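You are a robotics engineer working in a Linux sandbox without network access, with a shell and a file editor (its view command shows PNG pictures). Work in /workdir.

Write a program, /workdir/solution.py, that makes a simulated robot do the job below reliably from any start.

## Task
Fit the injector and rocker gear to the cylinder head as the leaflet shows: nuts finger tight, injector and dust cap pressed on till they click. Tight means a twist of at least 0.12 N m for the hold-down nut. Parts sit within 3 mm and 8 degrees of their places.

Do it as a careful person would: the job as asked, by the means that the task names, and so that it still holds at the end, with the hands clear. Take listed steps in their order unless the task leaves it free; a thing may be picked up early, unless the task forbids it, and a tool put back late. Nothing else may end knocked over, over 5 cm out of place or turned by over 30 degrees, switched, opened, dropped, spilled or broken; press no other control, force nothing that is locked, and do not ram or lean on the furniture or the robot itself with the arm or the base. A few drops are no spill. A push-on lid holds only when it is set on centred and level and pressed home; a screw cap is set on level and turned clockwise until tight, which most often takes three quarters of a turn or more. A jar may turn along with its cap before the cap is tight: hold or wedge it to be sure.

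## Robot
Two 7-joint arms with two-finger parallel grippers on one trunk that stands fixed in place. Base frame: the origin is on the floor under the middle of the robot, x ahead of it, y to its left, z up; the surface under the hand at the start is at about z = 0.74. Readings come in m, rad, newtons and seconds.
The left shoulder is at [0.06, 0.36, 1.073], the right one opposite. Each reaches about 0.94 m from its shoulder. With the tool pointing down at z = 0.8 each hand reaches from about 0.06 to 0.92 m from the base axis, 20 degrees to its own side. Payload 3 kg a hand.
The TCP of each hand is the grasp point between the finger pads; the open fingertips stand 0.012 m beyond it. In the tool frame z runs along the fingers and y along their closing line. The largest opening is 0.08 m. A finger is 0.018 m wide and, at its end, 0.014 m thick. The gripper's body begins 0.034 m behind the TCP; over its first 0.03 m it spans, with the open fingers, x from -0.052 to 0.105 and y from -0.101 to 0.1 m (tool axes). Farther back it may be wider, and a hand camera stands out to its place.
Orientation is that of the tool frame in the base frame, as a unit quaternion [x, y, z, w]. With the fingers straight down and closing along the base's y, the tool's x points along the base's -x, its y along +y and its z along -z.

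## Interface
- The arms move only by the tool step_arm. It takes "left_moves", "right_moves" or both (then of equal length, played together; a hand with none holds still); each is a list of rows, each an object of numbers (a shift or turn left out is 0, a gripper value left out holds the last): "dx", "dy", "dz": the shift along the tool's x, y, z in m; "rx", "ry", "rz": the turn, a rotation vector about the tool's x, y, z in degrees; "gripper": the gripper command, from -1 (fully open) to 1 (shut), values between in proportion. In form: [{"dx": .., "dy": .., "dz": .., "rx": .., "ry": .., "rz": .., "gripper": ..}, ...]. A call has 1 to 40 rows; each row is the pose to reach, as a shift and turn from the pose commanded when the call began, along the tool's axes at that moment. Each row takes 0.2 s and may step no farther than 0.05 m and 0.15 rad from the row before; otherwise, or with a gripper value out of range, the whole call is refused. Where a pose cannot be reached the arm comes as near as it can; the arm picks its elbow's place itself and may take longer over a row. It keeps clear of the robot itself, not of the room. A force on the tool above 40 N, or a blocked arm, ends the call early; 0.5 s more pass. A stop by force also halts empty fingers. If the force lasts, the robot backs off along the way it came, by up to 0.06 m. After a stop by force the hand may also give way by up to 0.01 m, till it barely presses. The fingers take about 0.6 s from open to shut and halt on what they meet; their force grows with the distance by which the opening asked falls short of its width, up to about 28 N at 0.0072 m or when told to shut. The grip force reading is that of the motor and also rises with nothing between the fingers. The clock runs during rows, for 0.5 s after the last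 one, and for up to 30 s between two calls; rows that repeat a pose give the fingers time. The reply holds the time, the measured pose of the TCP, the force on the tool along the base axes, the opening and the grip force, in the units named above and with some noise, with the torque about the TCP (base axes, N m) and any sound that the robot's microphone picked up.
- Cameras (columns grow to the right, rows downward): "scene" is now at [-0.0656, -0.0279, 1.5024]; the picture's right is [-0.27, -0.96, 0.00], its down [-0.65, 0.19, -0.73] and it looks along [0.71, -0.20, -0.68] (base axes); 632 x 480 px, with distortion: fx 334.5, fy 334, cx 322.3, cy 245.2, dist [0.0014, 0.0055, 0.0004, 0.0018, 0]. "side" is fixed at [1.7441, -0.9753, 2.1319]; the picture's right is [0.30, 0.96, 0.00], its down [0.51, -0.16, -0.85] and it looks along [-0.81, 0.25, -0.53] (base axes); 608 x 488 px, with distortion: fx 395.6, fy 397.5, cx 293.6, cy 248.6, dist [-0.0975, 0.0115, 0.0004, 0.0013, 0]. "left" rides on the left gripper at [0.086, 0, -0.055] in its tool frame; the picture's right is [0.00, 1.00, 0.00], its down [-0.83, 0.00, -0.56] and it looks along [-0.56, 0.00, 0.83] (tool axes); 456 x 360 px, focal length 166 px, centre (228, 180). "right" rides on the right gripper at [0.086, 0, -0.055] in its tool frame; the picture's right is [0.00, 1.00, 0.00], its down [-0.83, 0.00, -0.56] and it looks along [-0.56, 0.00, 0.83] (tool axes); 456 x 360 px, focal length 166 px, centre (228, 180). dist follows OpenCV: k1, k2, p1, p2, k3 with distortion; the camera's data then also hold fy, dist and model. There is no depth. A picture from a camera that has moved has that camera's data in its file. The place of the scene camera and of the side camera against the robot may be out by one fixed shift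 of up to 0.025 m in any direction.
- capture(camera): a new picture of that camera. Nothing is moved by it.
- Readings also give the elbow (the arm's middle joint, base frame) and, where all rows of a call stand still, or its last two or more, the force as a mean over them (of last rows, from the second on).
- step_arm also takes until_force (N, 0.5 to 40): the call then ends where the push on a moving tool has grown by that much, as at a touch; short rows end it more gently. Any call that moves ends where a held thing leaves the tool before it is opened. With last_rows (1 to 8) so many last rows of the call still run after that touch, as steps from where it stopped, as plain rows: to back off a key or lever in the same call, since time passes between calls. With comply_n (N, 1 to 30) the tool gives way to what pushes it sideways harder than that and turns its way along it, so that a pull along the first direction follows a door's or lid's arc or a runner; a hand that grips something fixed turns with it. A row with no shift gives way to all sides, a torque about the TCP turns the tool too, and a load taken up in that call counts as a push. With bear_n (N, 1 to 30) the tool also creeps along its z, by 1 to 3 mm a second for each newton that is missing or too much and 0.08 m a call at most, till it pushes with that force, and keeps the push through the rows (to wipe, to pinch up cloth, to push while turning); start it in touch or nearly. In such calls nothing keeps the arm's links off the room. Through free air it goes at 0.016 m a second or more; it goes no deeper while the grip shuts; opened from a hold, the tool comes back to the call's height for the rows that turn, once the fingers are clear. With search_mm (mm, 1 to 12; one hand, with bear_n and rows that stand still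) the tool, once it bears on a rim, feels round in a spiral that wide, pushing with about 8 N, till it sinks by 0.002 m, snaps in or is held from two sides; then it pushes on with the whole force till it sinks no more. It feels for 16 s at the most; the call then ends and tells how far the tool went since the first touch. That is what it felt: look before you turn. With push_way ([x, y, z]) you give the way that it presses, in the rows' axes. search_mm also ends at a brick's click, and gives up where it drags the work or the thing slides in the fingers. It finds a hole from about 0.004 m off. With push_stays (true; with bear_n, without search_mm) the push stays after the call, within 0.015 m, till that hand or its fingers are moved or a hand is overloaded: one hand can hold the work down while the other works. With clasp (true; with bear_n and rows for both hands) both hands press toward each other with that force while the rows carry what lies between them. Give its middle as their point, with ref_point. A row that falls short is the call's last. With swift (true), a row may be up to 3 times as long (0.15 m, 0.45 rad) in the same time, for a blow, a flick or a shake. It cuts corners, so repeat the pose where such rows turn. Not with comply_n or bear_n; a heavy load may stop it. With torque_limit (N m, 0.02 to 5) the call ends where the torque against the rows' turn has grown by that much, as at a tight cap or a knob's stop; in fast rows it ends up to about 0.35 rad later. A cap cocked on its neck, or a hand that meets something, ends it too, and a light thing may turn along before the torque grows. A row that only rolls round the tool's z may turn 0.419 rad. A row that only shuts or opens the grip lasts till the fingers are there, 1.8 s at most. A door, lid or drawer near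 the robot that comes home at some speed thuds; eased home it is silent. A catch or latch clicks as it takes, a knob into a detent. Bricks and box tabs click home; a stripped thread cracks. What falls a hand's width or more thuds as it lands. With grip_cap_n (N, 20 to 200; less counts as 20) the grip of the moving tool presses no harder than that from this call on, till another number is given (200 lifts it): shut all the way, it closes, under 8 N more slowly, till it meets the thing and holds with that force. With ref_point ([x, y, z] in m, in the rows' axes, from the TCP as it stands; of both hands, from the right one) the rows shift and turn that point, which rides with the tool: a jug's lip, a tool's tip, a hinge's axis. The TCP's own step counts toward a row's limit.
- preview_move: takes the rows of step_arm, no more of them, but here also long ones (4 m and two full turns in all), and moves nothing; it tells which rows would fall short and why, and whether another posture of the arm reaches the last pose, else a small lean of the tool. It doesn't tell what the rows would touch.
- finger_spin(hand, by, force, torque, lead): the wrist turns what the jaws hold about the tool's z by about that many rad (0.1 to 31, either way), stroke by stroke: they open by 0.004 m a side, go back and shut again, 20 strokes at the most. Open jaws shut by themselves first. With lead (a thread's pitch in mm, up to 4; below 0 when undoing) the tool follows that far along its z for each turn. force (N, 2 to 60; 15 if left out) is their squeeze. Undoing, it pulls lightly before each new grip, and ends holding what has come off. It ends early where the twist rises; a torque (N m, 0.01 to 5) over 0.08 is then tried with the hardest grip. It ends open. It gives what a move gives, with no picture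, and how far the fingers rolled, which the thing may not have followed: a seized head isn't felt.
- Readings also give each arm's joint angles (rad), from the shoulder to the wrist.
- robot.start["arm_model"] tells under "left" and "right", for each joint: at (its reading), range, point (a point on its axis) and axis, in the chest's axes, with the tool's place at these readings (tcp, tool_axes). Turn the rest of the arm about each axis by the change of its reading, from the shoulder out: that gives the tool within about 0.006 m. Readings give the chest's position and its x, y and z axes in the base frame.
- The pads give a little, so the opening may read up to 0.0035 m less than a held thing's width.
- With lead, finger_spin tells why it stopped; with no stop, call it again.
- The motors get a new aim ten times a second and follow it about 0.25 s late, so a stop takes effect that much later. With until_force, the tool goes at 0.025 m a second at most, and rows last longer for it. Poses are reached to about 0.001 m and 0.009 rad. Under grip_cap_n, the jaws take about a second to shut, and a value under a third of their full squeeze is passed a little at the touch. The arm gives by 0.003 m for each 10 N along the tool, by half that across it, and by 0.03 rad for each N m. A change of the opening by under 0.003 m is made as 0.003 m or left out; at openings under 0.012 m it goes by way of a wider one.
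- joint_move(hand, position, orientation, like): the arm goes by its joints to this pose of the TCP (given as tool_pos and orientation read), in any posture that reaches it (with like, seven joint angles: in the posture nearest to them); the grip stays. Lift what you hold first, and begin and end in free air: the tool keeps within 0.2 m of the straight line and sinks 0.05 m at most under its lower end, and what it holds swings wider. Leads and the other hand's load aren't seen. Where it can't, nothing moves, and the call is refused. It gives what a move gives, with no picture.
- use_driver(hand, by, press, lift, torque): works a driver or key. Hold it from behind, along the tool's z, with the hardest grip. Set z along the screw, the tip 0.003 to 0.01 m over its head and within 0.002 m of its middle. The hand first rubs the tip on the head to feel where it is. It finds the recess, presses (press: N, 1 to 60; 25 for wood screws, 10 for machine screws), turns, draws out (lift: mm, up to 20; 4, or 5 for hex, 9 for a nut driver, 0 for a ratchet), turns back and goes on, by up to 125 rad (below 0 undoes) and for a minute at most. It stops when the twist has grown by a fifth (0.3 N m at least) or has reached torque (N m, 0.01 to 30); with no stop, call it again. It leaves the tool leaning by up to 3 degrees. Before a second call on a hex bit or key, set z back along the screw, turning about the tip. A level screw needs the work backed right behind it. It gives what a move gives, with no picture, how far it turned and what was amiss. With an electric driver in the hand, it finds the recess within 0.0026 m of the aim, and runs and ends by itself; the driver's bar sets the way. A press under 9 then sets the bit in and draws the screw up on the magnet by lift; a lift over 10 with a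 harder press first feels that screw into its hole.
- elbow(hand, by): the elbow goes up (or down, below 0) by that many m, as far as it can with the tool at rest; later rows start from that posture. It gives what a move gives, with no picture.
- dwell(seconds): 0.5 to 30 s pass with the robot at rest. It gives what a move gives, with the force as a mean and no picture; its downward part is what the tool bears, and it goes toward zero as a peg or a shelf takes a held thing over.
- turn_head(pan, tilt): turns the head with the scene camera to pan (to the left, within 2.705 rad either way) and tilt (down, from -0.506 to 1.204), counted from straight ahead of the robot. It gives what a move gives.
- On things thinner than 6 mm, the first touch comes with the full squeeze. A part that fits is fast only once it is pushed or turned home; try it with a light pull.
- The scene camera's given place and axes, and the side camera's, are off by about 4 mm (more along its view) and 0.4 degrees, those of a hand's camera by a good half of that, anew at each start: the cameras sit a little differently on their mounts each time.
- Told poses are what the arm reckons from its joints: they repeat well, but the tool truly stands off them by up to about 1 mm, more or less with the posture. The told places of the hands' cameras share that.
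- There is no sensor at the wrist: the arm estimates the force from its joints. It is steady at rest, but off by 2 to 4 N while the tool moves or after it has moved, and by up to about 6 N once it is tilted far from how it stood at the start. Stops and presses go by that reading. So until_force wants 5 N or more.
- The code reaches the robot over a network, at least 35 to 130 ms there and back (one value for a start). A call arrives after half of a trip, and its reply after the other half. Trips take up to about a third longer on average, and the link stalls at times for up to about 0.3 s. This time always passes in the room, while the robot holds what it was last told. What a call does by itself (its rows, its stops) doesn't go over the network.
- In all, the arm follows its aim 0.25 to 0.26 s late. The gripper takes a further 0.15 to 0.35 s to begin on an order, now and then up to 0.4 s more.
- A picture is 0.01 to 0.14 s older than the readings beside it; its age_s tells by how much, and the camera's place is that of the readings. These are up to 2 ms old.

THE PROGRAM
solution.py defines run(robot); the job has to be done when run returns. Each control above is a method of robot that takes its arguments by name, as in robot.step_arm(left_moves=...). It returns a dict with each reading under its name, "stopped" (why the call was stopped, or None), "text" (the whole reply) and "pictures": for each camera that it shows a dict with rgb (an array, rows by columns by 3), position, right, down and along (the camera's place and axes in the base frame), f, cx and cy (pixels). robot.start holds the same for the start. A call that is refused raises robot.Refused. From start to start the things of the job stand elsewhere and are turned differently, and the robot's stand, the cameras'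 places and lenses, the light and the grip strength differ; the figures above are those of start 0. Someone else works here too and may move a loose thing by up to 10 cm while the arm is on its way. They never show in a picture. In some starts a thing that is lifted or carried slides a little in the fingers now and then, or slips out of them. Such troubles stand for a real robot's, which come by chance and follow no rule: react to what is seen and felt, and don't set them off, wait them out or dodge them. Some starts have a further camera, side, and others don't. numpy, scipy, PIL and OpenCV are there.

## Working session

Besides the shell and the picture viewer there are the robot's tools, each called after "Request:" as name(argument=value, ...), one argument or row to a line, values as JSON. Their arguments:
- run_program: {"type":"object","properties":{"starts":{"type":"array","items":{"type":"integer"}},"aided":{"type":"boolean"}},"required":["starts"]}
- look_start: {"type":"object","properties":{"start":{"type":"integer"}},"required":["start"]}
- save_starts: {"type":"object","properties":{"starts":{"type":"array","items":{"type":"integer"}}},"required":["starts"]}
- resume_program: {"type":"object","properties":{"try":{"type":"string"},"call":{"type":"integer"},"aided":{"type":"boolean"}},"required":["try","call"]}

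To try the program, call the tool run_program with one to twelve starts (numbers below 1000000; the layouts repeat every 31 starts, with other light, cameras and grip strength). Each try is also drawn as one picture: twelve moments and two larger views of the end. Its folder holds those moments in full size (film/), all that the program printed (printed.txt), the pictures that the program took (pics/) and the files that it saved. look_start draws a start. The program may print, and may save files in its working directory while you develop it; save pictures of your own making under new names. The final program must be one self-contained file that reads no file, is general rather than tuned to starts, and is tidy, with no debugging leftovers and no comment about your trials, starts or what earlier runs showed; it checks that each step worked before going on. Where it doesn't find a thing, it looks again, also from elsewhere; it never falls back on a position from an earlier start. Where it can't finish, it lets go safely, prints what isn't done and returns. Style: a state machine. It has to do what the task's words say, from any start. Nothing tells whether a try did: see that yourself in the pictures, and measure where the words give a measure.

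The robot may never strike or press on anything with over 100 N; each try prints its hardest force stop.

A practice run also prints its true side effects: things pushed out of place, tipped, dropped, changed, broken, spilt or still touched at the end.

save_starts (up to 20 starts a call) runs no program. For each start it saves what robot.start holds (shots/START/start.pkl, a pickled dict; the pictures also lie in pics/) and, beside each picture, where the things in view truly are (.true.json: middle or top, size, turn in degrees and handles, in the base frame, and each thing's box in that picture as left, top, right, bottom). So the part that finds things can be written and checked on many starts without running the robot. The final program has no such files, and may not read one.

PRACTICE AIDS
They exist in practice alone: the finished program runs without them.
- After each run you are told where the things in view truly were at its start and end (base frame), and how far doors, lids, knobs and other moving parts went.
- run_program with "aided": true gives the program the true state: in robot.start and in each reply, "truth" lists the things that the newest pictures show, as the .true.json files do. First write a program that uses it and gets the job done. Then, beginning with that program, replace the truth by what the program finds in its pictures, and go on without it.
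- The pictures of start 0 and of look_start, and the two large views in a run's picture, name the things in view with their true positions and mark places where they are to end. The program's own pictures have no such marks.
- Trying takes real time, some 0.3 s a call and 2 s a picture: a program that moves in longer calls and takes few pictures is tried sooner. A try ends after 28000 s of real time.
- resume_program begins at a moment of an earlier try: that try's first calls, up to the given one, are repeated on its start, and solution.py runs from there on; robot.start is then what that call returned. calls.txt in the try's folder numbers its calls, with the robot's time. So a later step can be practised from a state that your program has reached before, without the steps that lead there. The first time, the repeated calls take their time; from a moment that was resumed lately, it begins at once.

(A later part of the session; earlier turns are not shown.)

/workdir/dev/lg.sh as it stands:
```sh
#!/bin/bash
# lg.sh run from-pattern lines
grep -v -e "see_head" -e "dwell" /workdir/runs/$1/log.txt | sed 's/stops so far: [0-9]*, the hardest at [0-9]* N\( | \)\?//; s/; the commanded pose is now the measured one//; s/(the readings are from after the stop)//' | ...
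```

```bash
cd /workdir; dev/lg.sh 033_start304 "choose \[right bridge\]" 48 230; grep -n "check cert" runs/033_start304/log.txt | cut -c1-200
```

```text
== choose [right bridge] #312 t=692 cpu=114 mb=228 pic 79
== inspect [right bridge] #312 t=692 cpu=118 mb=228 pic 79 plan right cost 3.2 pitch 4 x 20 depth 3.2 open 33 seat True lean 4
  follow d=0.7 bridge v[79, 80] sup 0.43 moved [-0.  0.  0.][-0.  -0.  -0.1] at [ 730.6 -283.5  747.9] lean 0 
== pick [right bridge] #318 t=704 cpu=119 mb=228 pic 81
  #322 t=709 step_a r n=6 {'until_force': 12} pos=[ 750.9 -286.6  764.1] F=[2.2, 1.0, 0.9] w=32.8 g=0.0  
  #323 t=710 step_a r n=1  pos=[ 750.8 -286.8  764.2] F=[1.4, 0.3, -0.5] w=14.8 g=25.8  
  see_held bridge v[81] sup 0.53 SLID change [ 2.7  0.2 -3.2][ 0.1 -1.8 -0. ] 
== align [right bridge] #326 t=712 cpu=119 mb=228 pic 82
  see_held bridge v[82] sup 0.43  change [ 0.8  0.2 -0.4][ 0.  -1.2 -0. ] 
  see_held bridge v[83] sup 0.44  change [ 0.1  0.1 -0.1][ 0.  -0.2 -0. ] 
== insert [right bridge] #334 t=721 cpu=119 mb=228 pic 84 held [15.4 -0.  21. ][ -0.4 172.8  -0.1]
  #335 t=723 step_a r n=3 {'until_force': 9} pos=[ 670.2 -143.6  914.4] F=[0.1, -0.5, -0.9] w=14.8 g=25.7 h=2.1 stopped in row 3 (right hand): touch
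  #336 t=724 step_a r n=1 {'until_force': 9} pos=[ 670.2 -143.5  914.4] F=[1.4, -1.1, 5.2] w=14.8 g=26.3 h=2.2 
== release [right bridge] #336 t=724 cpu=119 mb=228 pic 84
  #337 t=725 step_a r n=1  pos=[ 670.1 -143.5  914.4] F=[1.8, -0.5, -1.5] w=20.8 g=0.0  
== check [right bridge] #339 t=727 cpu=119 mb=228 pic 84
  check cert 0.71 right True off [-0.1  0.4  1.6][-0.6 -0.2  0.7] bridge v[84] sup 0.44 moved [-0.1  0.4  1.6][-0.6 -0.2  0.7] at [ 651.8 -143.2  894.6] lean 1 
== choose [pedestal] #341 t=728 cpu=120 mb=228 pic 85
== inspect [pedestal] #341 t=728 cpu=122 mb=241 pic 85 plan right cost 0.5 pitch 0 x 0 depth 3.2 open 45 seat True lean 0
  follow d=0.2 pedestal v[85, 86] sup 0.54 moved [ 0.  0. -0.][-0.  0.  0.] at [ 621.5 -483.5  747.9] lean 0 
== pick [pedestal] #348 t=740 cpu=123 mb=241 pic 87
  #352 t=745 step_a r n=6 {'until_force': 12} pos=[ 621.5 -483.6  790.4] F=[0.6, 0.9, -0.3] w=44.9 g=0.1  
  #353 t=746 step_a r n=1  pos=[ 621.4 -483.4  790.5] F=[0.2, 0.7, -0.4] w=33.0 g=25.8  
  see_held pedestal v[87] sup 0.42  change [-0.3 -0.1 -0.2][-0.  -0.1 -0.1] 
== align [pedestal] #356 t=749 cpu=123 mb=241 pic 88
  see_held pedestal v[88] sup 0.42  change [-0.3  0.   0.2][-0.   0.4  0. ] 
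  see_held pedestal v[89] sup 0.43  change [-0.1 -0.   0.1][-0.   0.  -0.1] 
== insert [pedestal] #367 t=761 cpu=124 mb=241 pic 90 held [ 0.8 -0.3 42.4][  -0.2 -179.5   -0.7]
  #368 t=765 step_a r n=16 {'until_force': 9} pos=[ 715.6 -109.8  909.7] F=[1.7, -0.4, -5.3] w=33.0 g=26.1 h=6.0 
== release [pedestal] #368 t=765 cpu=124 mb=241 pic 90
  #369 t=766 step_a r n=1  pos=[ 715.9 -109.6  910.2] F=[0.8, 0.1, 0.5] w=39.0 g=0.0  
== check [pedestal] #370 t=768 cpu=124 mb=241 pic 90
  check cert 0.89 right True off [-0.8 -0.4  1.3][-0.5  0.4 -0.4] pedestal v[90] sup 0.54 moved [-0.8 -0.4  1.3][-0.5  0.4 -0.4] at [ 716.2 -110.7  862.1] lean 1 
== choose [long rocker] #372 t=769 cpu=124 mb=241 pic 91
== inspect [long rocker] #372 t=769 cpu=131 mb=241 pic 91 plan right cost 2.6 pitch 0 x 25 depth 3.2 open 27 seat True lean 10
  follow d=0.5 long rocker v[91, 92] sup 0.47 moved [ 0.   0.  -0.1][-0.1 -0.4 -0.1] at [ 782.9 -379.2  749.8] lean 10 
== pick [long rocker] #378 t=785 cpu=132 mb=241 pic 93
  #382 t=790 step_a r n=8 {'until_force': 12} pos=[ 763.  -374.3  778.1] F=[2.4, 1.1, -1.1] w=27.0 g=0.0  
  #383 t=791 step_a r n=1  pos=[ 762.8 -374.2  778.1] F=[2.6, 0.2, -2.3] w=14.8 g=26.0  
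  see_held long rocker v[93] sup 0.43  change [-1.4 -0.2  0.4][ 0.   0.8 -0.1] 
== align [long rocker] #386 t=794 cpu=132 mb=241 pic 94
  see_held long rocker v[94] sup 0.40  change [ 1.8  0.  -2. ][-0.  -4.5  0.1] 
  see_held long rocker v[95] sup 0.40  change [ 0.1  0.1 -0.2][ 0.  -0.6 -0. ] 
== insert [long rocker] #399 t=812 cpu=132 mb=241 pic 96 held [-24.7  -0.2  26.2][-179.8   -0.2    7.2]
  #400 t=814 step_a r n=10 {'until_force': 9} pos=[742.4 -75.5 924.2] F=[-2.7, -0.9, 0.8] w=14.8 g=25.9 h=0.3 
== release [long rocker] #400 t=814 cpu=132 mb=241 pic 96
  #401 t=816 step_a r n=1  pos=[742.4 -75.5 924.3] F=[1.0, -0.7, -1.4] w=20.8 g=0.0  
== check [long rocker] #402 t=818 cpu=132 mb=241 pic 96
  check cert 0.74 right True off [-0.  -0.1 -0.5][0.2 0.4 0.4] long rocker v[96] sup 0.45 moved [-0.  -0.1 -0.5][0.2 0.4 0.4] at [715.5 -75.9 899.3] lean 0 
39:  check cert 0.72 right True off [-0.   0.1 -0.4][ 0.1 -0.2 -4.9] injector v[55] sup 0.52 moved [-0.   0.1 -0.4][ 0.1 -0.2 -4.9] at [ 640.1 -110.5  779.1] lean 0 
59:  check cert 0.91 right True off [0.2 0.2 0.9][0.4 0.3 0.1] clamp v[61] sup 0.62 moved [0.2 0.2 0.9][0.4 0.3 0.1] at [ 639.9 -110.3  882.7] lean 0 
85:  check cert 0.76 right True off [0.  0.1 0.3][-0.2  0.1 -1.2] nut v[67] sup 0.44 moved [0.  0.1 0.3][-0.2  0.1 -1.2] at [ 573.  -109.7  894.1] lean 0 
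112:  check cert 0.99 right True off [0.1 0.  0.4][-0.1 -0.5  0.3] bridge v[78] sup 0.59 moved [0.1 0.  0.4][-0.1 -0.5  0.3] at [627.5 -75.8 893.5] lean 1 
132:  check cert 0.71 right True off [-0.1  0.4  1.6][-0.6 -0.2  0.7] bridge v[84] sup 0.44 moved [-0.1  0.4  1.6][-0.6 -0.2  0.7] at [ 651.8 -143.2  894.6] lean 1 
151:  check cert 0.89 right True off [-0.8 -0.4  1.3][-0.5  0.4 -0.4] pedestal v[90] sup 0.54 moved [-0.8 -0.4  1.3][-0.5  0.4 -0.4] at [ 716.2 -110.7  862.1] lean 1 
170:  check cert 0.74 right True off [-0.  -0.1 -0.5][0.2 0.4 0.4] long rocker v[96] sup 0.45 moved [-0.  -0.1 -0.5][0.2 0.4 0.4] at [715.5 -75.9 899.3] lean 0 
190:  check cert 0.73 right True off [ 0.6  0.  -0.7][-0.2  0.8 -0.5] short rocker v[102] sup 0.48 moved [ 0.6  0.  -0.7][-0.2  0.8 -0.5] at [ 716.5 -143.6  899.2] lean 1 
216:  check cert 0.75 right True off [ 0.6  0.2 -0.6][  0.2   0.2 -13.1] nut v[108] sup 0.43 moved [ 0.6  0.2 -0.6][  0.2   0.2 -13.1] at [715.5 -75.1 922.9] lean 0 
254:  check cert 0.95 right True off [-0.1 -0.1  1.2][-0.2 -0.2  6. ] nut v[120] sup 0.55 moved [-0.1 -0.1  1.2][-0.2 -0.2  6. ] at [ 715.9 -143.6  925.5] lean 0 
275:  check cert 1.17 right True off [-0.1  0.1  0.7][-0.3 -0.3  2.7] dust cap v[126] sup 0.77 moved [-0.1  0.1  0.7][-0.3 -0.3  2.7] at [ 639.9 -110.   926.4] lean 0 
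```

```bash
cd /workdir && dev/lg.sh 033_start312 "choose \[injector\]" 70 230; cat src/57_rake.py
```

```text
== choose [injector] #144 t=276 cpu=74 mb=221 pic 42
== inspect [injector] #144 t=276 cpu=119 mb=266 pic 42 plan right cost 21.2 pitch -45 x 0 depth 3.2 open 31 seat True lean 45
  follow d=2.8 injector v[42, 43] sup 0.69 moved [-0.9 -0.3 -0.2][-0.8  1.   0. ] at [737.4 243.7 751.5] lean 1 
== pick [injector] #153 t=322 cpu=120 mb=266 pic 44
  #156 t=328 step_a r n=12 {'until_force': 12} pos=[734.7 241.2 882.8] F=[-2.7, -1.7, 2.9] w=32.0 g=0.0  
  #157 t=329 step_a r n=1  pos=[734.8 241.2 883. ] F=[-2.7, -1.8, 2.7] w=19.1 g=28.3  
  see_held injector v[44] sup 0.62  change [-1.6 -0.2 -0.5][-0.2  0.6  0.2] 
== push_out [injector] #160 t=332 cpu=120 mb=266 pic 45
  see_held injector v[45] sup 0.62  change [-2.2 -0.1 -0.1][-0.1  1.1  0.1] 
  recognise bridge v[45] sup 0.66 moved [-0.1 -0.1 -0.1][-0. -0. -0.] at [ 904.8 -167.   739.9] lean 0 
  #169 t=354 step_a r n=6 {'until_force': 9} pos=[ 923.5 -171.1  876.5] F=[-2.9, -0.1, 1.0] w=19.1 g=28.0  
  #170 t=356 step_a r n=9 {'until_force': 9} pos=[ 882.7 -171.4  876.8] F=[-2.9, -1.8, -0.1] w=19.1 g=28.0  
  see_held injector v[46] sup 0.62  change [-0.1  0.   0.1][ 0.   0.2 -0. ] 
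  recognise nothing at [ 875.  -166.9  747.3]
  see_held injector v[47] sup 0.65  change [-1.3  0.2  0.1][ 0.3  0.6 -0.2] 
  recognise bridge v[47] sup 0.72 moved [-0.  -0.  -0.1][ 0.  -0.  -0.1] at [ 886.9 -173.4  739.9] lean 0 
  #182 t=373 step_a r n=6 {'until_force': 9} pos=[ 909.8 -144.   874.9] F=[-4.0, -1.2, -1.5] w=19.1 g=28.2  
  #183 t=375 step_a r n=9 {'until_force': 9} pos=[ 891.6 -179.7  875.9] F=[-4.1, -1.4, -2.1] w=19.1 g=28.6  
  see_held injector v[48] sup 0.61  change [ 4.5  0.4 -1.7][ 0.1 -2.7 -0.1] 
  recognise bridge v[48] sup 0.51 moved [ 0.1 -0.1 -0. ][ 0.   0.  -0.6] at [ 873.6 -184.8  740. ] lean 0 
  see_held injector v[49] sup 0.63  change [ 0.5  0.  -0.2][ 0.  -0.2 -0. ] 
  recognise bridge v[49] sup 0.63 moved [-0.   0.  -0.1][ 0. -0.  0.] at [ 873.4 -184.8  739.9] lean 0 
  #193 t=387 step_a r n=6 {'until_force': 9} pos=[ 886.9 -131.5  878.1] F=[-5.0, -1.9, -1.6] w=19.1 g=28.3  
  #194 t=390 step_a r n=9 {'until_force': 9} pos=[ 887.8 -172.3  877.6] F=[-3.4, 0.0, -2.8] w=19.1 g=28.2  
  see_held injector v[50] sup 0.63  change [-1.5 -0.  -0. ][ 0.   0.8 -0. ] 
  recognise bridge v[50] sup 0.59 moved [-0.7  0.4 -0. ][ 0.  -0.  -0.2] at [ 868.3 -188.8  740. ] lean 0 
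  see_held injector v[51] sup 0.64  change [ 1.2 -0.1  0. ][-0.1 -0.4  0. ] 
  recognise bridge v[51] sup 0.63 moved [-0.  -0.  -0.1][ 0. -0. -0.] at [ 868.5 -188.5  739.9] lean 0 
  #204 t=404 step_a r n=6 {'until_force': 9} pos=[ 878.7 -147.3  877.7] F=[-2.4, -0.4, -2.0] w=19.1 g=27.9  
  #205 t=406 step_a r n=9 {'until_force': 9} pos=[ 885.1 -187.7  877.6] F=[-3.3, 0.2, -2.3] w=19.1 g=28.1  
  see_held injector v[52] sup 0.63  change [-1.5  0.1 -0.2][ 0.   0.7 -0. ] 
  recognise bridge v[52] sup 0.64 moved [-0.2  0.  -0.1][ 0. -0. -0.] at [ 864.5 -193.3  739.9] lean 0 
  see_held injector v[53] sup 0.63  change [-0.5 -0.   0. ][-0.   0.4  0. ] 
  recognise bridge v[53] sup 0.64 moved [-0.  0.  0.][ 0. -0. -0.] at [ 864.5 -193.1  740. ] lean 0 
  #216 t=420 step_a r n=6 {'until_force': 9} pos=[ 885.4 -174.1  872.8] F=[-2.7, -0.2, -2.2] w=19.1 g=27.6  
  #217 t=422 step_a r n=9 {'until_force': 9} pos=[ 896.5 -213.8  872.5] F=[-2.4, 0.1, -3.0] w=19.1 g=28.1  
  see_held injector v[54] sup 0.64  change [-0.2 -0.  -0. ][-0.   0.2  0. ] 
  recognise bridge v[54] sup 0.70 moved [ 0.3 -0.1  0.1][ 0. -0. -0.] at [ 861.4 -197.3  740.1] lean 0 
  see_held injector v[55] sup 0.68  change [-0.8  0.1 -0. ][ 0.   0.4 -0. ] 
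  recognise bridge v[55] sup 0.61 moved [ 0.3 -0.1  0. ][ 0.  -0.  -0.2] at [ 860.9 -197.3  740. ] lean 0 
  #227 t=435 step_a r n=6 {'until_force': 9} pos=[ 875.3 -133.8  873.5] F=[-3.6, -1.5, -2.5] w=19.1 g=28.0  
  #228 t=437 step_a r n=9 {'until_force': 9} pos=[ 891.6 -170.9  872.9] F=[-3.3, -1.3, -2.5] w=19.1 g=28.5  
  see_held injector v[56] sup 0.68  change [-0.1 -0.   0. ][ 0.   0.1 -0. ] 
  recognise bridge v[56] sup 0.61 moved [ 0.3 -0.1  0. ][ 0.  -0.  -0.1] at [ 859.9 -199.   740. ] lean 0 
  see_held injector v[57] sup 0.68  change [ 0. -0. -0.][-0. -0.  0.] 
  recognise bridge v[57] sup 0.63 moved [ 0. -0.  0.][ 0. -0.  0.] at [ 859.8 -198.8  740. ] lean 0 
  #238 t=450 step_a r n=6 {'until_force': 9} pos=[ 872.  -136.4  873.2] F=[-3.0, -1.2, -1.8] w=19.1 g=27.8  
  #239 t=452 step_a r n=9 {'until_force': 9} pos=[ 889.9 -172.8  872.5] F=[-2.9, 0.8, -2.2] w=19.1 g=27.6  
  see_held injector v[58] sup 0.68  change [ 0. -0. -0.][-0. -0.  0.] 
  recognise bridge v[58] sup 0.63 moved [0.9 0.  0. ][ 0.  -0.   2.5] at [ 858.6 -200.5  740.1] lean 0 
  see_held injector v[59] sup 0.68  change [-0. -0.  0.][-0.  0.  0.] 
  recognise bridge v[59] sup 0.62 moved [ 0.3 -0.1  0. ][ 0.   0.  -0.3] at [ 858.8 -200.4  740. ] lean 0 
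  #248 t=463 step_a r n=6 {'until_force': 9} pos=[ 867.5 -138.   872.3] F=[-3.2, -0.8, -0.5] w=19.1 g=28.2  
  #249 t=466 step_a r n=9 {'until_force': 9} pos=[ 888.1 -173.7  872. ] F=[-1.4, 0.3, -3.9] w=19.1 g=28.2  
  see_held injector v[60] sup 0.68  change [ 0.5 -0.   0. ][-0.  -0.2  0. ] 
  recognise bridge v[60] sup 0.59 moved [ 0.2 -0.1  0. ][ 0.  -0.  -0.1] at [ 857.8 -201.8  740. ] lean 0 
  see_held injector v[61] sup 0.64  change [ 0.2 -0.  -0. ][-0.  -0.1  0. ] 
  recognise bridge v[61] sup 0.62 moved [0.2 0.8 0. ][ 0.  -0.  -0.2] at [ 857.8 -201.8  740.1] lean 0 
  #258 t=478 step_a r n=6 {'until_force': 9} pos=[ 869.8 -161.8  872.7] F=[-2.4, 0.5, -0.9] w=19.1 g=27.5  
  #259 t=481 step_a r n=9 {'until_force': 9} pos=[ 892.7 -195.8  873. ] F=[-3.2, -0.8, -3.1] w=19.1 g=28.1  
  see_held injector v[62] sup 0.65  change [ 0. -0. -0.][-0. -0.  0.] 
  recognise bridge v[62] sup 0.55 moved [-0.8 -0.2 -0. ][-0.   0.  -0.2] at [ 855.6 -205.4  740. ] lean 0 
  see_held injector v[63] sup 0.62  change [-1.2  0.2 -0.1][ 0.1  0.5 -0.1] 
  recognise bridge v[63] sup 0.55 moved [0.2 0.3 0. ][ 0.  -0.   0.6] at [ 855.2 -205.5  740. ] lean 0 
  #268 t=496 step_a r n=6 {'until_force': 9} pos=[ 821.9 -129.7  873.5] F=[-2.6, -1.1, -1.6] w=19.1 g=27.7  
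  #269 t=498 step_a r n=9 {'until_force': 9} pos=[ 849.  -160.8  872.4] F=[-3.6, 0.9, -1.1] w=19.1 g=27.8  
  #270 t=500 step_a r n=5  pos=[ 823.2 -131.3  873.4] F=[-2.5, -0.8, 2.3] w=0.0 g=22.1  stopped in row 3 (right hand): the held thing left the tool
  EXC Setback('the right arm did not get there (stopped in row 3 (right hand): the held thing left the tool)')
== recover [injector] #270 t=500 cpu=153 mb=266 pic 64
  #271 t=501 step_a r n=1  pos=[ 823.3 -131.3  873.5] F=[-2.4, -0.8, 2.5] w=27.0 g=0.0  
== find_again [injector] #272 t=502 cpu=153 mb=266 pic 64


# ---------------------------------------------------------------- parts that no hand can reach

class Rake:
    """Pushes a part out from behind the head, stroke by stroke, with the injector as a longer finger."""

    STROKE, RUN_UP, LIFT = 30 * MM, 11 * MM, 25 * MM
    WAYS = STROKE * np.array([(-np.cos(angle), np.sin(angle), 0)
                              for angle in sorted(np.arange(-105, 106, 15) * DEG, key=abs)])
    ATTITUDES = [spin(*lean * DEG * way, 0) @ spin(z=heading * DEG) for lean in (0, 10, 20, 30, 40)
                 for way in circle(1, corners=12 if lean else 1) for heading in range(0, 360, 20)]

    def __init__(self, arms, bench, part):
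        step, bodies = bench.outlook(part)
        self.part, self.head = part, bench.head
        self.relief = Relief([body for body in bench.bodies(part) if body[0] is not INJECTOR.shape])
        self.planner = Planner(arms, Part(part.kind, part.frame), step, Relief(bodies))
        self.path = []

    def plan_from(self, frame, limit=14, approaches=APPROACHES[:1]):
        """A way to fit the part from that pose, when its turn has come."""
        self.planner.part.frame = frame
        return self.planner.best(limit, approaches)

    def is_needed(self):
        frame = self.part.frame
        return lean_of(frame) < 0.1 and not self.plan_from(frame) and not self.plan_from(frame, 25, APPROACHES)

    def next_stroke(self, arm, held):
        """The stroke that brings the part nearer to a place in reach; none if it is there or cannot get there."""
        if self.plan_from(self.part.frame):
            return None
        return self.stroke_on_path(arm, held) or (self.find_path(arm, held) and self.stroke_on_path(arm, held))

    def stroke_on_path(self, arm, held):
        ways = [(point - self.part.middle) * (1, 1, 0) for point in self.path]
        ahead = ways[np.linalg.norm(ways, axis=1).argmin() + 1:] if ways else []
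        return ahead and self.stroke(arm, held, self.part.frame, self.STROKE * unit(ahead[0]))

    def find_path(self, arm, held):
        """Seeks the fewest strokes to a place where a hand can take the part, and tells whether there are any.

        It keeps well off the head if it can, since a part that gets there cannot be pushed away again."""
        frame = self.part.frame
        for berth in (16 * MM, 0):
            paths = [[np.zeros(3)]]
            for path, way in ((path, way) for path in itertools.islice(paths, 120) for way in self.WAYS):
                offset = path[-1] + way
                skin = carry(inverse(self.head) @ pose(offset) @ frame, self.part.kind.skin)
                if min(np.linalg.norm(other[-1] - offset) for other in paths) > self.STROKE / 2 \
                        and HEAD.distance(skin).min() > berth and self.stroke(arm, held, pose(path[-1]) @ frame, way):
                    paths.append(path + [offset])
                    if self.plan_from(pose(offset) @ frame):
                        self.path = self.part.middle + paths[-1]
                        return True
        return False

    def stroke(self, arm, held, frame, way):
        """The tool's poses before and after it pushes the part from that pose along the way, if it can."""
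        kind, ahead = self.part.kind, unit(way)
        skin, centre = carry(frame, kind.skin), carry(frame, kind.centre)
        if min(self.relief.headroom(skin + share * way, 3) for share in (0.5, 1)) < -3 * MM:
            return None
        in_line = np.abs((skin - centre) @ np.cross(UP, ahead)) < 4 * MM
        touch = centre + ahead * (((skin[in_line] - centre) @ ahead).min() - 3.5 * MM)
        touch[2] = skin[:, 2].min() + 5 * MM
        tips, back = (pose(touch - self.RUN_UP * ahead), pose(touch + way)), inverse(held)
        options = [(arm.strain(tips[0] @ attitude @ back) + 2 * lean_of(attitude), attitude)
                   for attitude in self.ATTITUDES]
        for cost, attitude in sorted(options, key=by_cost):
            if cost == np.inf:
                break
            first, last = (tip @ attitude for tip in tips)
            if arm.strain(last @ back) < np.inf and self.is_free(arm, held, first, last, frame) \
                    and not hidden(raised(first @ back, self.LIFT), [centre, centre + way], 6 * MM,
                                   [(HEAD, self.head), (INJECTOR.shape, raised(first, self.LIFT))]).any():
                return first @ back, last @ back
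        return None

    def is_free(self, arm, held, first, last, frame):
        """Whether the injector and the hand have room all along a stroke, and come down clear of the part."""
        places = (first, last, pose((last - first)[:3, 3] / 2) @ first)
        descent = (carry(inverse(frame) @ raised(first, height), INJECTOR.skin) for height in (0, 8 * MM))
        return (all(self.relief.crowding(arm, place @ inverse(held), INJECTOR.pinches[0].width) < GRAZING
                    and self.relief.headroom(carry(place, INJECTOR.skin), 3) > 1 * MM for place in places)
                and all(self.part.kind.shape.distance(skin).min() > 3 * MM for skin in descent))
```

```bash
cd /workdir && cat dev/show_fit.py | head -50; cat src/20_parts.py
```

```text
# usage: show_fit.py run snap... : the snapshots with the logged fits drawn in
exec(open('/workdir/dev/hand_map.py').read())
run=sys.argv[1]; F=pickle.load(open(f'/workdir/runs/{run}/fits.pkl','rb')); ims=[]
size=int(os.environ.get('SIZE',300)); pad=int(os.environ.get('PAD',25))
for k in map(int,sys.argv[2:]):
    d=pickle.load(open(f'/workdir/runs/{run}/snap_{k:03d}.pkl','rb'))
    fits=[f for f in F if k in f[1] and f[0]!='head']
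    if not fits: ims.append(label(cv2.resize(pic(d)['rgb'][::-1,::-1],None,fx=size/456,fy=size/456).copy(),f'{k}')); continue
    name,nums,frame,cams=fits[-1]; tool,mount=cams[nums.index(k)]
    v=View(pic(d),d[d['cam']+'_width'],mount,0.65); v.tool=tool
    ims.append(label(overlay(v,[(K[name].shape,frame)],size=size,pad=pad),f'{k} {d["tag"]}'))
sheet(ims,int(os.environ.get('COLS',4)))


# ---------------------------------------------------------------- the work

TABLE = 0.74
BOARD = 8 * MM
DOWN = spin(y=np.pi)
UPRIGHT, ON_SIDE, ON_OTHER_SIDE, ON_BACK = (spin(x=roll * DEG) for roll in (0, 90, -90, 180))
ON_END = spin(y=90 * DEG)
TILTS = (0, 20, 32, 90, 108)
VALVES = ((14, 34), (-38, 34), (38, -34), (-14, -34))


def head_shape():
    """The cylinder head; its origin is on the table under the injector bore."""
    solids = [box(-90, 110, -76, 76, 94, 104.2, 17.8), box(-92, 112, -108, 108, 0, 8.5),
              rod(32, 102, 124), box(60, 93, -54, 54, 102, 121),
              rod(24.3, 102, 142.3, -66), rod(9.5, 142.3, 169, -66)]
    hulls = [box(-89, 109, -75, 75, 8, 94, 18)]
    for y in (34, -34):
        solids.append(rod(8.9, 121, 200, 76, y))
    for x, y in VALVES:
        solids += [rod(28.5, 144.7, 147.7, x, y), rod(7.2, 147.7, 157.5, x, y)]
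        hulls.append(rod(28, 102, 144.7, x, y, corners=12))
    rims = [rim(18.6, 124), rim(14.5, 104.2, -70, 56), rim(14.5, 104.2, -70, -56)]
    guards = [box(-90, 110, -76, 76, 0, 104), box(-25, 70, -82, 82, 0, 80),
              box(-64, -36, -104, 104, 0, 32), box(56, 84, -104, 104, 0, 32)]
    return Shape(solids, rims, hulls, 2.5 * MM, guards)


def rocker_shape(length):
    arm = [(-length - 7, 17.1), (-10, 10.7), (-10, 22), (-length - 1, 23.4), (-length - 7, 21.7)]
    tail = [(10, 10.7), (42, 14.8), (42, 20.6), (10, 22)]
    return Shape([box(-11.6, 11.6, -14, 14, 0, 23, 2), rod(17, -16.2, 16.2, 0, 12.4, ALONG_Y),
                  Solid(arm, -7.5, 7.5, ALONG_Y), Solid(tail, -7.5, 7.5, ALONG_Y),
                  rod(8, 6, 30, 35), rod(12.6, 20.6, 26.4, 35), rod(12, 7.5, 11.5, -length)],
                 [rim(10.6, 23), rim(10.6, 0, facing=-1)], [rod(7, 11.5, 18, -length, corners=8)])


def board_shape(half_x, half_y, *solids):
    return Shape([box(-half_x, half_x, -half_y, half_y, 0, 8), *solids], spacing=4 * MM)


def marks_of(board):
    """The label and the rim of a board, which look much like the edges of a part."""
    x, y, _ = board.corners.max(0) / MM
    return Shape([box(-x, 14 - x, -31, 31, 7, 8), box(-x, 1 - x, -y, y, 0, 8), box(x - 1, x, -y, y, 0, 8),
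                  box(-x, x, -y, 1 - y, 0, 8), box(-x, x, y - 1, y, 0, 8)], spacing=0.1)


def table_edges():
    """Short strips along the edges of the table, in the head's frame."""
    return ([box(x - 8, x + 8, y, y + 100, -5, 0) for x in (-390, 428) for y in range(-600, 600, 100)]
            + [box(x, x + 100, y - 11, y + 11, -5, 0) for x in range(-390, 400, 100) for y in (-610, 610)])


class Pinch:
    """A way to hold a part: the point between the pads, the jaws' heading and the part's width.

    A pinch that is not firm serves only to move the part to a better place. One with a roll takes a part that
    has fallen over by so much. The part may be let go at any of the tilts about the jaws, or leant back by topple,
    which turns it over. Twist is the angle from which the shutting jaws still draw the part square."""

    def __init__(self, x, z, width, heading=0.0, cost=0.0, y=0.0, twist=60, firm=True, tilts=(0,), roll=0, topple=0):
        self.frame = shift(x * MM, y * MM, z * MM) @ spin(x=-roll * DEG) @ spin(z=heading * DEG)
        self.width, self.twist, self.roll, self.topple = width * MM, twist * DEG, roll * DEG, topple * DEG
        self.firm, self.tilts, self.tips = firm and not roll, tilts, any(tilts)
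        self.cost = cost + 32 * (bool(roll) and not self.tips)


def rocker_pinches(*along_arm):
    return ([Pinch(0, 10, 32.4, twist=0)] + [Pinch(x, 15, 15, cost=0.5 + abs(x) / 25) for x in (25, *along_arm)]
            + [Pinch(0, 10, 35, heading, 3, twist=0, firm=False) for heading in (42, -42)]
            + [Pinch(0, 12, 23.2, 90, 3, y, twist=0, firm=False, tilts=TILTS) for y in (12.8, -12.8)]
            + [Pinch(x, z, width, 0, abs(x) / 10, y * roll / 90, twist=30, roll=roll) for roll in (90, -90)
               for x, y, z, width in ((0, 6, 11.5, 23), (-25, 2, 16.8, 10.3), (-50, 2, 18.5, 8.3))]
            + [Pinch(x, 16, 15, cost=abs(x) / 25, roll=180) for x in (25, -25, -50)])


class Kind:
    """A sort of part. It looks the same after a turn by period; a period of 0 means round.

    The first of its attitudes is the one in which it is taken from the table, the others are those after a fall."""

    def __init__(self, name, shape, period, pinches, attitudes=(UPRIGHT, ON_SIDE, ON_OTHER_SIDE, ON_BACK)):
        self.name, self.shape, self.period, self.pinches, self.attitudes = name, shape, period, pinches, attitudes
        self.turns = np.array([spin(z=turn) for turn in np.arange(0, 2 * np.pi - 1e-6, period or 15 * DEG)])
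        self.skin = shape.skin(4 * MM)
        self.centre = np.average([solid.centre for solid in shape.solids], 0,
                                 [np.ptp(solid.corners, axis=0).prod() for solid in shape.solids])
        self.size = np.ptp(shape.corners, axis=0)
        self.is_small = self.size.max() < 0.03
        self.reaches = (3, 2) if self.is_small else (6, 4, 3, 2)

    def headings(self, attitude, step):
        return np.arange(0, self.period if attitude is UPRIGHT else 2 * np.pi, step)


class Part:
    """A loose part and where it was last seen."""

    def __init__(self, kind, frame):
        self.kind, self.frame = kind, frame

    @property
    def middle(self):
        return carry(self.frame, self.kind.shape.middle)

    @property
    def in_tube(self):
        return self.kind is INJECTOR and lean_of(self.frame) < 0.5


HEAD = head_shape()
TUBE = Shape([rod(27, 8, 96)])
INJECTOR_BOARD = board_shape(95, 100)
ROCKER_BOARD = board_shape(100, 115, box(-49, -35, 64, 80, 8, 15.5), box(-25, -11, 0, 16, 8, 15.5),
                           rod(8, 8, 18, 45, 72), rod(8, 8, 18, 45, 8))
BOARDS = (INJECTOR_BOARD, ROCKER_BOARD)
MARKS = {HEAD: Shape(table_edges(), hulls=HEAD.solids, spacing=0.1), **{board: marks_of(board) for board in BOARDS}}
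LEAFLET = Shape([Solid([(0, 0), (193, 0), (152, 265), (149, 265)], -210, 210, ALONG_Y)], spacing=6 * MM)
INJECTOR = Kind("injector", Shape([rod(7, 0, 15), rod(18, 15, 84.9), rod(26, 84.9, 102.3),
                                   rod(19.3, 102.3, 146), rod(11.8, 146, 158)]),
                0, [Pinch(0, 125, 19.2, twist=0), Pinch(0, 136, 19.2, cost=1, twist=0)]
                + [Pinch(0, z, 18.5, 90, abs(z - 72) / 12, roll=90) for z in (72, 50, 115)], (ON_SIDE,))
CLAMP = Kind("clamp", Shape([rod(34.8, 0, 11.3), rod(25.8, 0, 11.3, -66), box(-56, -12, -8.5, 8.5, 0.5, 10.5)],
                            [rim(d, z, x, facing=side) for d, x in ((21, 0), (11, -66))
                             for z, side in ((11.3, 1), (0, -1))]),
             2 * np.pi, [Pinch(-35, 7, 17)]
             + [Pinch(x, 7, width, heading, 2, twist=0)
                for x, width in ((0, 34.8), (-66, 25.8)) for heading in range(0, 180, 30)]
             + [Pinch(x, 5.6, width, y=y, roll=90, topple=26) for x, y, width in ((-33, 3, 10), (0, 12, 11.3))],
             (UPRIGHT, ON_SIDE))
NUT = Kind("nut", Shape([rod(19.4, 0, 2.7), rod(17.3, 2.7, 12.6, corners=6)],
                        [rim(10.2, 12.6), rim(10.2, 0, facing=-1)], spacing=MM),
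           np.pi / 3, [Pinch(0, 7.5, 15, twist=30, tilts=TILTS), Pinch(0, 3, 19.4, roll=180)]
           + [Pinch(0, z, width, cost=2, twist=30, firm=False, tilts=TILTS) for z, width in ((9, 15), (4, 19.4))])
BRIDGE = Kind("bridge", Shape([box(-34, 34, -7.5, 7.5, 0, 11.2, 5.5), rod(14, 11.2, 14.2)],
                              [rim(8.5, 0, x, facing=-1) for x in (26, -26)]),
              np.pi, [Pinch(x, 7, 15, cost=abs(x) / 25) for x in (0, 10, -10, 20, -20)]
              + [Pinch(0, 7, 68, 90, 3, twist=0, tilts=TILTS)]
              + [Pinch(x, 5.6, width, cost=abs(x) / 10, roll=roll)
                 for x in (18, -18, 28, -28) for width, roll in ((11.2, 90), (15, 180))],
              (UPRIGHT, ON_SIDE, ON_BACK))
PEDESTAL = Kind("pedestal", Shape([box(-51.3, 51.3, -16.1, 16.1, 0, 38.5), box(-50.2, 50.2, 14.3, 16.5, 38.5, 42.9),
                                   box(-50.2, 50.2, -16.5, -14.3, 38.5, 42.9)],
                                  [rim(10.9, z, x, facing=side) for x in (33.8, -33.8)
                                   for z, side in ((38.5, 1), (0, -1))]),
                np.pi, [Pinch(x, 34, 33, cost=abs(x) / 8) for x in (0, 10, -10, 18, -18)]
                + [Pinch(x, z, width, 0, 2 + abs(x) / 10, y, twist=30, firm=False, tilts=tilts, roll=roll)
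                   for x in (20, -20, 34, -34)
                   for y, z, width, tilts, roll in ((0, 24, 33, (0, 20, 90), 0), (6, 21.4, 42.9, (90,), 90))]
                + [Pinch(x, z, width, 0, abs(x) / 8, y, roll=roll) for x in (0, 18, -18, 34, -34)
                   for y, z, width, roll in ((9, 21.4, 42.9, 90), (0, 8, 33, 180))],
                (UPRIGHT, ON_SIDE, ON_BACK, ON_END))
LONG_ROCKER = Kind("long rocker", rocker_shape(88), 2 * np.pi, rocker_pinches(-25, -50, -75))
SHORT_ROCKER = Kind("short rocker", rocker_shape(64), 2 * np.pi, rocker_pinches(-25, -50))
CAP = Kind("dust cap", Shape([rod(17.5, 0, 14.5)], [rim(12, 0, facing=-1)], spacing=MM),
           0, [Pinch(0, 7.5, 17.5, twist=0, tilts=TILTS), Pinch(0, 7, 17.5, twist=0, roll=180)])


class Step:
    """One picture of the leaflet: a part, its seat on the head and how it is made fast.

    The part meets its counterpart at entry above the seat, and the hand lowers it freely to rest above it.
    The hand may be pitched against the part by so many degrees."""

    def __init__(self, name, kind, seat, entry, rest=0.0, finish=None, heading=0.0, pitch=25):
        self.name, self.kind, self.finish, self.pitch = name, kind, finish, pitch * DEG
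        self.seat = shift(*np.array(seat) * MM) @ spin(z=heading)
        self.entry, self.rest = entry * MM, rest * MM


STEPS = (
    Step("injector", INJECTOR, (0, 0, 40), 84, 2, "press", pitch=50),
    Step("clamp", CLAMP, (0, 0, 142), 56, 4),
    Step("clamp nut", NUT, (-66, 0, 154), 15, 8.5, "tighten", pitch=5),
    Step("left bridge", BRIDGE, (-12, 34, 153), 5),
    Step("right bridge", BRIDGE, (12, -34, 153), 5),
    Step("pedestal", PEDESTAL, (76, 0, 121.5), 79, 6, heading=np.pi / 2),
    Step("long rocker", LONG_ROCKER, (76, 34, 160.5), 40),
    Step("short rocker", SHORT_ROCKER, (76, -34, 160.5), 40),
    Step("left rocker nut", NUT, (76, 34, 184), 16, 8.5, "tighten", pitch=5),
    Step("right rocker nut", NUT, (76, -34, 184), 16, 8.5, "tighten", pitch=5),
    Step("dust cap", CAP, (0, 0, 186), 12, 2, "press"),
)
```

```bash
cd /workdir && cat src/30_vision.py; cat dev/hand_map.py
```

```text
# ---------------------------------------------------------------- pictures and edge fitting

CAMERA_PITCH = 34.18 * DEG
CAMERA_MOUNT = pose((0.0857, 0, -0.0547), np.array([
    [0, -np.cos(CAMERA_PITCH), -np.sin(CAMERA_PITCH)],
    [1, 0, 0],
    [0, -np.sin(CAMERA_PITCH), np.cos(CAMERA_PITCH)]]))
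LAST_FREE_ROW = 306


def finger_solids(opening):
    """The two fingers in the tool frame."""
    solids = []
    for side in (1, -1):
        inner = opening / MM / 2
        for outline in ([(0, -6.5), (15, -6.5), (13, 12), (0, 12)],
                        [(6, -6), (15, -42), (28, -42), (28, -26), (15, 0)]):
            outline = np.array(outline, float) + (inner, 0)
            solids.append(Solid((outline * (side, 1))[::side], -9.5, 9.5, ALONG_X))
    return solids


def hidden(tool, points, skin, bodies):
    """Which of the points lie behind one of the bodies, for the camera on a tool in that pose."""
    eye = (tool @ CAMERA_MOUNT)[:3, 3]
    return sum((shape.hides(carry(inverse(frame), eye), carry(inverse(frame), points), skin)
                for shape, frame in bodies), np.zeros(len(points))) > 0


class View:
    """One picture of a hand camera, with the tool's pose. Clarity is the support that it gives to a true fit."""

    def __init__(self, picture, opening, mount, clarity):
        axes = Rotation.from_matrix(np.array([picture[k] for k in ("right", "down", "along")]).T)
        self.tool = pose(picture["position"], axes.as_matrix()) @ inverse(CAMERA_MOUNT)
        self.mount, self.clarity = mount, clarity
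        self.rgb = np.asarray(picture["rgb"], np.uint8)
        self.smooth = cv2.GaussianBlur(self.rgb.astype(np.float32), (0, 0), 0.6)
        self.focal = picture["f"]
        self.centre = np.array([picture["cx"], picture["cy"]]) - 0.5
        self.fingers = finger_solids(opening)

    @property
    def camera(self):
        return self.tool @ self.mount

    def pixels(self, points):
        """Where points, given in the camera's frame, fall in the picture."""
        return points[..., :2] / np.maximum(points[..., 2:], 1e-3) * self.focal + self.centre

    def project(self, points):
        return self.pixels(carry(inverse(self.camera), points))

    def rays(self, pixels):
        flat = (np.atleast_2d(pixels) - self.centre) / self.focal
        return unit(np.c_[flat, np.ones(len(flat))] @ self.camera[:3, :3].T)

    def sample(self, pixels):
        return cv2.remap(self.smooth, pixels.astype(np.float32), None, cv2.INTER_LINEAR, None, cv2.BORDER_REPLICATE)

    def free_pixels(self, bodies=()):
        """Marks the pixels that show neither the hand nor one of the bodies."""
        free = np.zeros(self.rgb.shape[:2], np.uint8)
        free[1:LAST_FREE_ROW, 1:-1] = 1
        corners = [carry(self.tool, finger.corners) for finger in self.fingers]
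        corners += [carry(frame, solid.corners) for shape, frame in bodies for solid in shape.solids]
        for points in corners:
            local = carry(inverse(self.camera), points)
            if local[:, 2].max() > 0.02:
                outline = np.clip(self.pixels(local), -20000, 20000).round().astype(np.int32)
                cv2.fillConvexPoly(free, cv2.convexHull(outline), 0)
        return cv2.erode(free, np.ones((5, 5)))

    def shows(self, points, others=(), skin=1.0 * MM):
        """Which points are in the picture, behind neither the fingers nor the other bodies."""
        local = carry(inverse(self.camera), points)
        pixels = self.pixels(local)
        free = ((local[:, 2] > 0.02) & (pixels > 4).all(1)
                & (pixels < (self.rgb.shape[1] - 5, LAST_FREE_ROW)).all(1))
        in_tool = carry(inverse(self.tool), points)
        for finger in self.fingers:
            free[free] = ~finger.hides(self.mount[:3, 3], in_tool[free], skin)
        for shape, frame in others:
            back = inverse(frame)
            free[free] = ~shape.hides(carry(back, self.camera[:3, 3]), carry(back, points[free]), skin / 2)
        return free


class Edges:
    """The model's visible edge points in one view, each matched to a step in the picture."""

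    def __init__(self, view, shape, frame, reach, others=()):
        shown, outline = shape.seen_from(carry(inverse(frame), view.camera[:3, 3]))
        free = view.shows(carry(frame, shape.points[shown]), others)
        self.view, self.index, self.outline = view, shown[free], outline[free]
        self.points = shape.points[self.index]
        self.count = len(self.index)
        if not self.count:
            return
        to_camera = inverse(view.camera) @ frame
        self.at = view.pixels(carry(to_camera, self.points))
        run = view.pixels(carry(to_camera, self.points + 1e-4 * shape.tangents[self.index])) - self.at
        self.size = np.minimum(np.linalg.norm(run, axis=1) * shape.lengths[self.index] / 1e-4, 3.0)
        self.normal = unit(run)[:, ::-1] * (1, -1)
        self.search(unit(run), reach)

    def search(self, tangent, reach):
        offsets = np.arange(-reach - 1.5, reach + 1.6, 0.5)
        line = self.at[:, None] + offsets[:, None] * self.normal[:, None]
        profile = sum(self.view.sample(line + k * tangent[:, None]) for k in (-0.8, 0, 0.8)) / 3
        level = (profile[:, 2:] + profile[:, :-2]).mean(2) / 2
        steps = np.linalg.norm(profile[:, 2:] - profile[:, :-2], axis=2) / np.sqrt((level + 30) / 130)
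        middle, offsets = steps[:, 1:-1], offsets[2:-2]
        peaks = (middle >= steps[:, :-2]) & (middle > steps[:, 2:])
        merit = np.where(peaks, middle / (middle + 25), 0) * np.exp(-0.5 * (offsets / (0.7 * reach)) ** 2)
        best, rows = merit.argmax(1), np.arange(self.count)
        before, peak, after = (steps[rows, best + k] for k in range(3))
        self.offset = offsets[best] + 0.25 * (after - before) / np.maximum(2 * peak - before - after, 1e-6)
        self.strength = np.where(peaks[rows, best], peak ** 2 / (peak ** 2 + 12.0 ** 2), 0)
        self.offset = np.where(self.strength > 0, self.offset, 0)
        self.found = self.at + self.offset[:, None] * self.normal

    def misses(self, to_camera):
        return ((self.view.pixels(carry(to_camera, self.points)) - self.found) * self.normal).sum(1)

    def slopes(self, to_camera, pivot):
        """How the misses grow as the body moves in a frame that is given in the camera's."""
        points = carry(to_camera, self.points)
        depthwise = -(self.normal * points[:, :2]).sum(1) / points[:, 2]
        push = np.c_[self.normal, depthwise] * (self.view.focal / points[:, 2:]) @ pivot[:3, :3]
        return np.c_[push, np.cross(carry(inverse(pivot), points), push)]

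    def weights(self, misses, scale):
        return self.size * self.strength / (1 + (misses / scale) ** 2) ** 2


class Fit:
    """Moves a shape until its edges lie on those in the pictures.

    The spread tells how far it may shift and turn in the pivot's axes. With mount_spread, the
    mount of the camera that took the views is fitted as well."""

    def __init__(self, shape, frame, views, spread, reaches, others=(), pivot=None, mount_spread=None):
        self.shape, self.views, self.others = shape, views, tuple(others)
        self.pivot = pose(carry(frame, shape.middle)) if pivot is None else pivot
        self.start, self.motion = inverse(self.pivot) @ frame, np.eye(4)
        self.spread = np.r_[spread, () if mount_spread is None else mount_spread]
        for reach in reaches:
            self.matches = self.match(reach)
            for _ in range(3):
                self.improve(max(0.7, reach / 2.5))

    @property
    def frame(self):
        return self.pivot @ self.motion @ self.start

    def match(self, reach):
        matches = [Edges(view, self.shape, self.frame, reach, self.others) for view in self.views]
        return [edges for edges in matches if edges.count]

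    def improve(self, scale):
        with_mount = len(self.spread) > 6
        state = np.r_[self.motion[:3, 3], turn_of(self.motion)]
        if with_mount:
            mount = self.views[0].mount
            state = np.r_[state, mount[:3, 3] - CAMERA_MOUNT[:3, 3], turn_of(mount @ inverse(CAMERA_MOUNT))]
        firmness, pull = np.diag(self.spread ** -2.0), state / self.spread ** 2
        for edges in self.matches:
            back = inverse(edges.view.camera)
            to_camera = back @ self.frame
            misses = edges.misses(to_camera)
            slopes = edges.slopes(to_camera, back @ self.pivot @ pose(self.motion[:3, 3]))
            if with_mount:
                slopes = np.c_[slopes, -edges.slopes(to_camera, pose(turn=mount[:3, :3].T))]
            weights = 0.5 * edges.weights(misses, scale)
            firmness += slopes.T @ (slopes * weights[:, None])
            pull += slopes.T @ (weights * misses)
        step = -np.linalg.solve(firmness, pull)
        self.motion = nudged(self.motion, step[:6])
        if with_mount:
            mount[:] = nudged(mount, step[6:])

    def tallies(self):
        """The edges that should show and those that do, view by view, as the moments of their normals."""
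        tallies = []
        for edges in self.match(1.5):
            size = edges.size * np.where(edges.outline, 1.0, 0.7)
            shown = size * edges.strength * np.exp(-(edges.offset / 0.9) ** 2)
            tallies.append([edges.normal.T * weights @ edges.normal for weights in (size, shown)])
        return np.array(tallies).reshape(-1, 2, 2, 2).swapaxes(0, 1)

    @property
    def lengths(self):
        return np.trace(self.tallies, axis1=2, axis2=3)

    @property
    def support(self):
        expected, found = self.lengths.sum(1)
        return found / (expected + 10)

    @property
    def certainty(self):
        """About 1 for a true fit. It asks for edges in all directions, so that a few long lines will not do."""
        expected, found = self.tallies
        shares = np.sqrt(np.abs(np.linalg.det(found)) / np.linalg.det(expected + 2.5 * np.eye(2)))
        return shares @ self.lengths[0] / max(self.lengths[0].sum(), 1) / self.views[0].clarity

    @property
    def merit(self):
        """The length of the edges that show, less a share of all those that should."""
        return self.lengths.sum(1) @ (-0.4 * self.views[0].clarity, 1)
# usage: hand_map.py run snap : draws relief + hand skin from a snapshot
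exec(open('/workdir/dev/data.py').read())
K={s.kind.name:s.kind for s in STEPS}; SH=dict(LEAFLET=LEAFLET,TUBE=TUBE,A=INJECTOR_BOARD,B=ROCKER_BOARD); ST={s.name:s for s in STEPS}
def state(run,call):
    f=[f for f in sorted(glob.glob(f'/workdir/runs/{run}/state_*.pkl')) if int(f[-8:-4])<=call][-1]; S=pickle.load(open(f,'rb'))
    b=Bench(); b.head=S['head'][1]; b.fixtures={SH[k]:f for k,f in S['fixtures']}; b.parts=[Part(K[k],f) for k,f in S['parts']]; b.seated=[(ST[n],f) for n,f in S['seated']]; b.steps=list(STEPS[len(b.seated):])
    class R: pass
    r=R(); r.start=pickle.load(open(f'/workdir/shots/{int(run.split("start")[1])%31}/start.pkl','rb')); link=Link(r); arms=[Arm(link,n) for n in('left','right')]
    for a,h,m,o in zip(arms,S['head'],S['mount'],S['off']): a.head=h; a.mount[:]=m; a.camera_offsets=o
    return b,arms
def view_of(run,k,arms):
    d=pickle.load(open(f'/workdir/runs/{run}/snap_{k:03d}.pkl','rb')); a=arms[d['cam']=='right']
    v=View(pic(d),d[d["cam"]+"_width"],a.mount,a.clarity); v.tool[:3,3]-=np.median(a.camera_offsets,axis=0); v.number=k; v.d=d; return v
def topmap(b,pts,c,half=200,size=400):
    rel=Relief(b.bodies()); H=rel.grown[0]; c=rel.cells(np.array([c]))[0]
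    im=H[c[0]-half:c[0]+half,c[1]-half:c[1]+half][::-1,::-1]; im=cv2.applyColorMap(np.clip(np.sqrt((im-TABLE+1e-6)/0.27)*255,0,255).astype(np.uint8),cv2.COLORMAP_TURBO)[:,:,::-1].copy()
    for q in rel.cells(pts): im[np.clip(half-1-(q[0]-c[0]),0,2*half-1),np.clip(half-1-(q[1]-c[1]),0,2*half-1)]=255
    return cv2.resize(im,(size,size),interpolation=cv2.INTER_AREA)
def fk(model,q,chest=np.array([0,0,1.0729])):
    T=np.eye(4); P=[];A=[]
    for a0,p,ax,qi in zip(model['at'],model['point'],model['axis'],q):
        p=np.array(p);ax=np.array(ax); P.append(carry(T,p)+chest); A.append(T[:3,:3]@ax)
        T=T@pose(p,ax*(qi-a0))@pose(-p)
    return np.array(P),np.array(A),shift(*chest)@T@pose(model['tcp'],np.array(model['tool_axes']).T)
```

```bash
cd /workdir && SIZE=380 PAD=20 python3 dev/show_fit.py 033_start304 81 82 83 84 77 78 2>&1 | tail -3; dev/lg.sh 033_start304 "choose \[left bridge\]" 26 200
```

```text
== choose [left bridge] #271 t=632 cpu=100 mb=221 pic 68
== inspect [left bridge] #271 t=632 cpu=104 mb=228 pic 68 plan right cost 1.6 pitch -4 x -10 depth 3.2 open 27 seat True lean 4
  follow d=0.9 bridge v[68, 69] sup 0.34 moved [-2.   0.   0.1][ 0.   0.  -0.1] at [ 547.3 -324.9  740.1] lean 0 
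  EXC Setback('the bridge does not lie as it did')
== find_again [left bridge] #277 t=645 cpu=105 mb=228 pic 70
  recognise bridge v[70, 71] sup 0.49 moved [0.4 0.3 0. ][0.  0.  0.4] at [ 495.3 -351.8  740.1] lean 0 
== choose [left bridge] #283 t=652 cpu=107 mb=228 pic 72
== inspect [left bridge] #283 t=652 cpu=112 mb=228 pic 72 plan right cost 1.6 pitch -12 x -10 depth 3.2 open 27 seat True lean 12
  follow d=0.3 bridge v[72, 73] sup 0.64 moved [-0.  0.  0.][ 0.  0. -0.] at [ 495.5 -351.6  740. ] lean 0 
== pick [left bridge] #289 t=665 cpu=113 mb=228 pic 74
  #291 t=668 step_a r n=6 {'until_force': 12} pos=[ 495.8 -363.   755.6] F=[0.6, 1.9, -0.6] w=27.2 g=0.2  
  #292 t=670 step_a r n=1  pos=[ 495.6 -363.1  755.5] F=[0.5, 0.9, 0.0] w=14.8 g=26.1  
  see_held bridge v[74] sup 0.44  change [ 0.5 -0.9  0.1][-0.1 -0.6  0.3] 
== align [left bridge] #295 t=672 cpu=113 mb=228 pic 75
  see_held bridge v[75] sup 0.46  change [0.1 0.2 0.1][-0.1 -1.   0.3] 
  see_held bridge v[76] sup 0.50  change [ 1.  -0.   0.2][ 0.   1.1 -0.1] 
  see_held bridge v[77] sup 0.51  change [-0. -0.  0.][-0.  -0.1  0.1] 
== insert [left bridge] #306 t=685 cpu=113 mb=228 pic 78 held [-9.7  0.1 17.5][  -1.4 -168.7   -0.2]
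  #307 t=686 step_a r n=3 {'until_force': 9} pos=[615.6 -75.6 908.5] F=[1.1, 0.5, 3.0] w=14.8 g=25.8 h=0.8 
== release [left bridge] #307 t=686 cpu=113 mb=228 pic 78
  #308 t=688 step_a r n=1  pos=[615.6 -75.6 908.5] F=[-0.5, 0.9, -1.0] w=20.8 g=0.1  
== check [left bridge] #310 t=691 cpu=113 mb=228 pic 78
  check cert 0.99 right True off [0.1 0.  0.4][-0.1 -0.5  0.3] bridge v[78] sup 0.59 moved [0.1 0.  0.4][-0.1 -0.5  0.3] at [627.5 -75.8 893.5] lean 1 
== choose [right bridge] #312 t=692 cpu=114 mb=228 pic 79
== inspect [right bridge] #312 t=692 cpu=118 mb=228 pic 79 plan right cost 3.2 pitch 4 x 20 depth 3.2 open 33 seat True lean 4
  follow d=0.7 bridge v[79, 80] sup 0.43 moved [-0.  0.  0.][-0.  -0.  -0.1] at [ 730.6 -283.5  747.9] lean 0 
== pick [right bridge] #318 t=704 cpu=119 mb=228 pic 81
```

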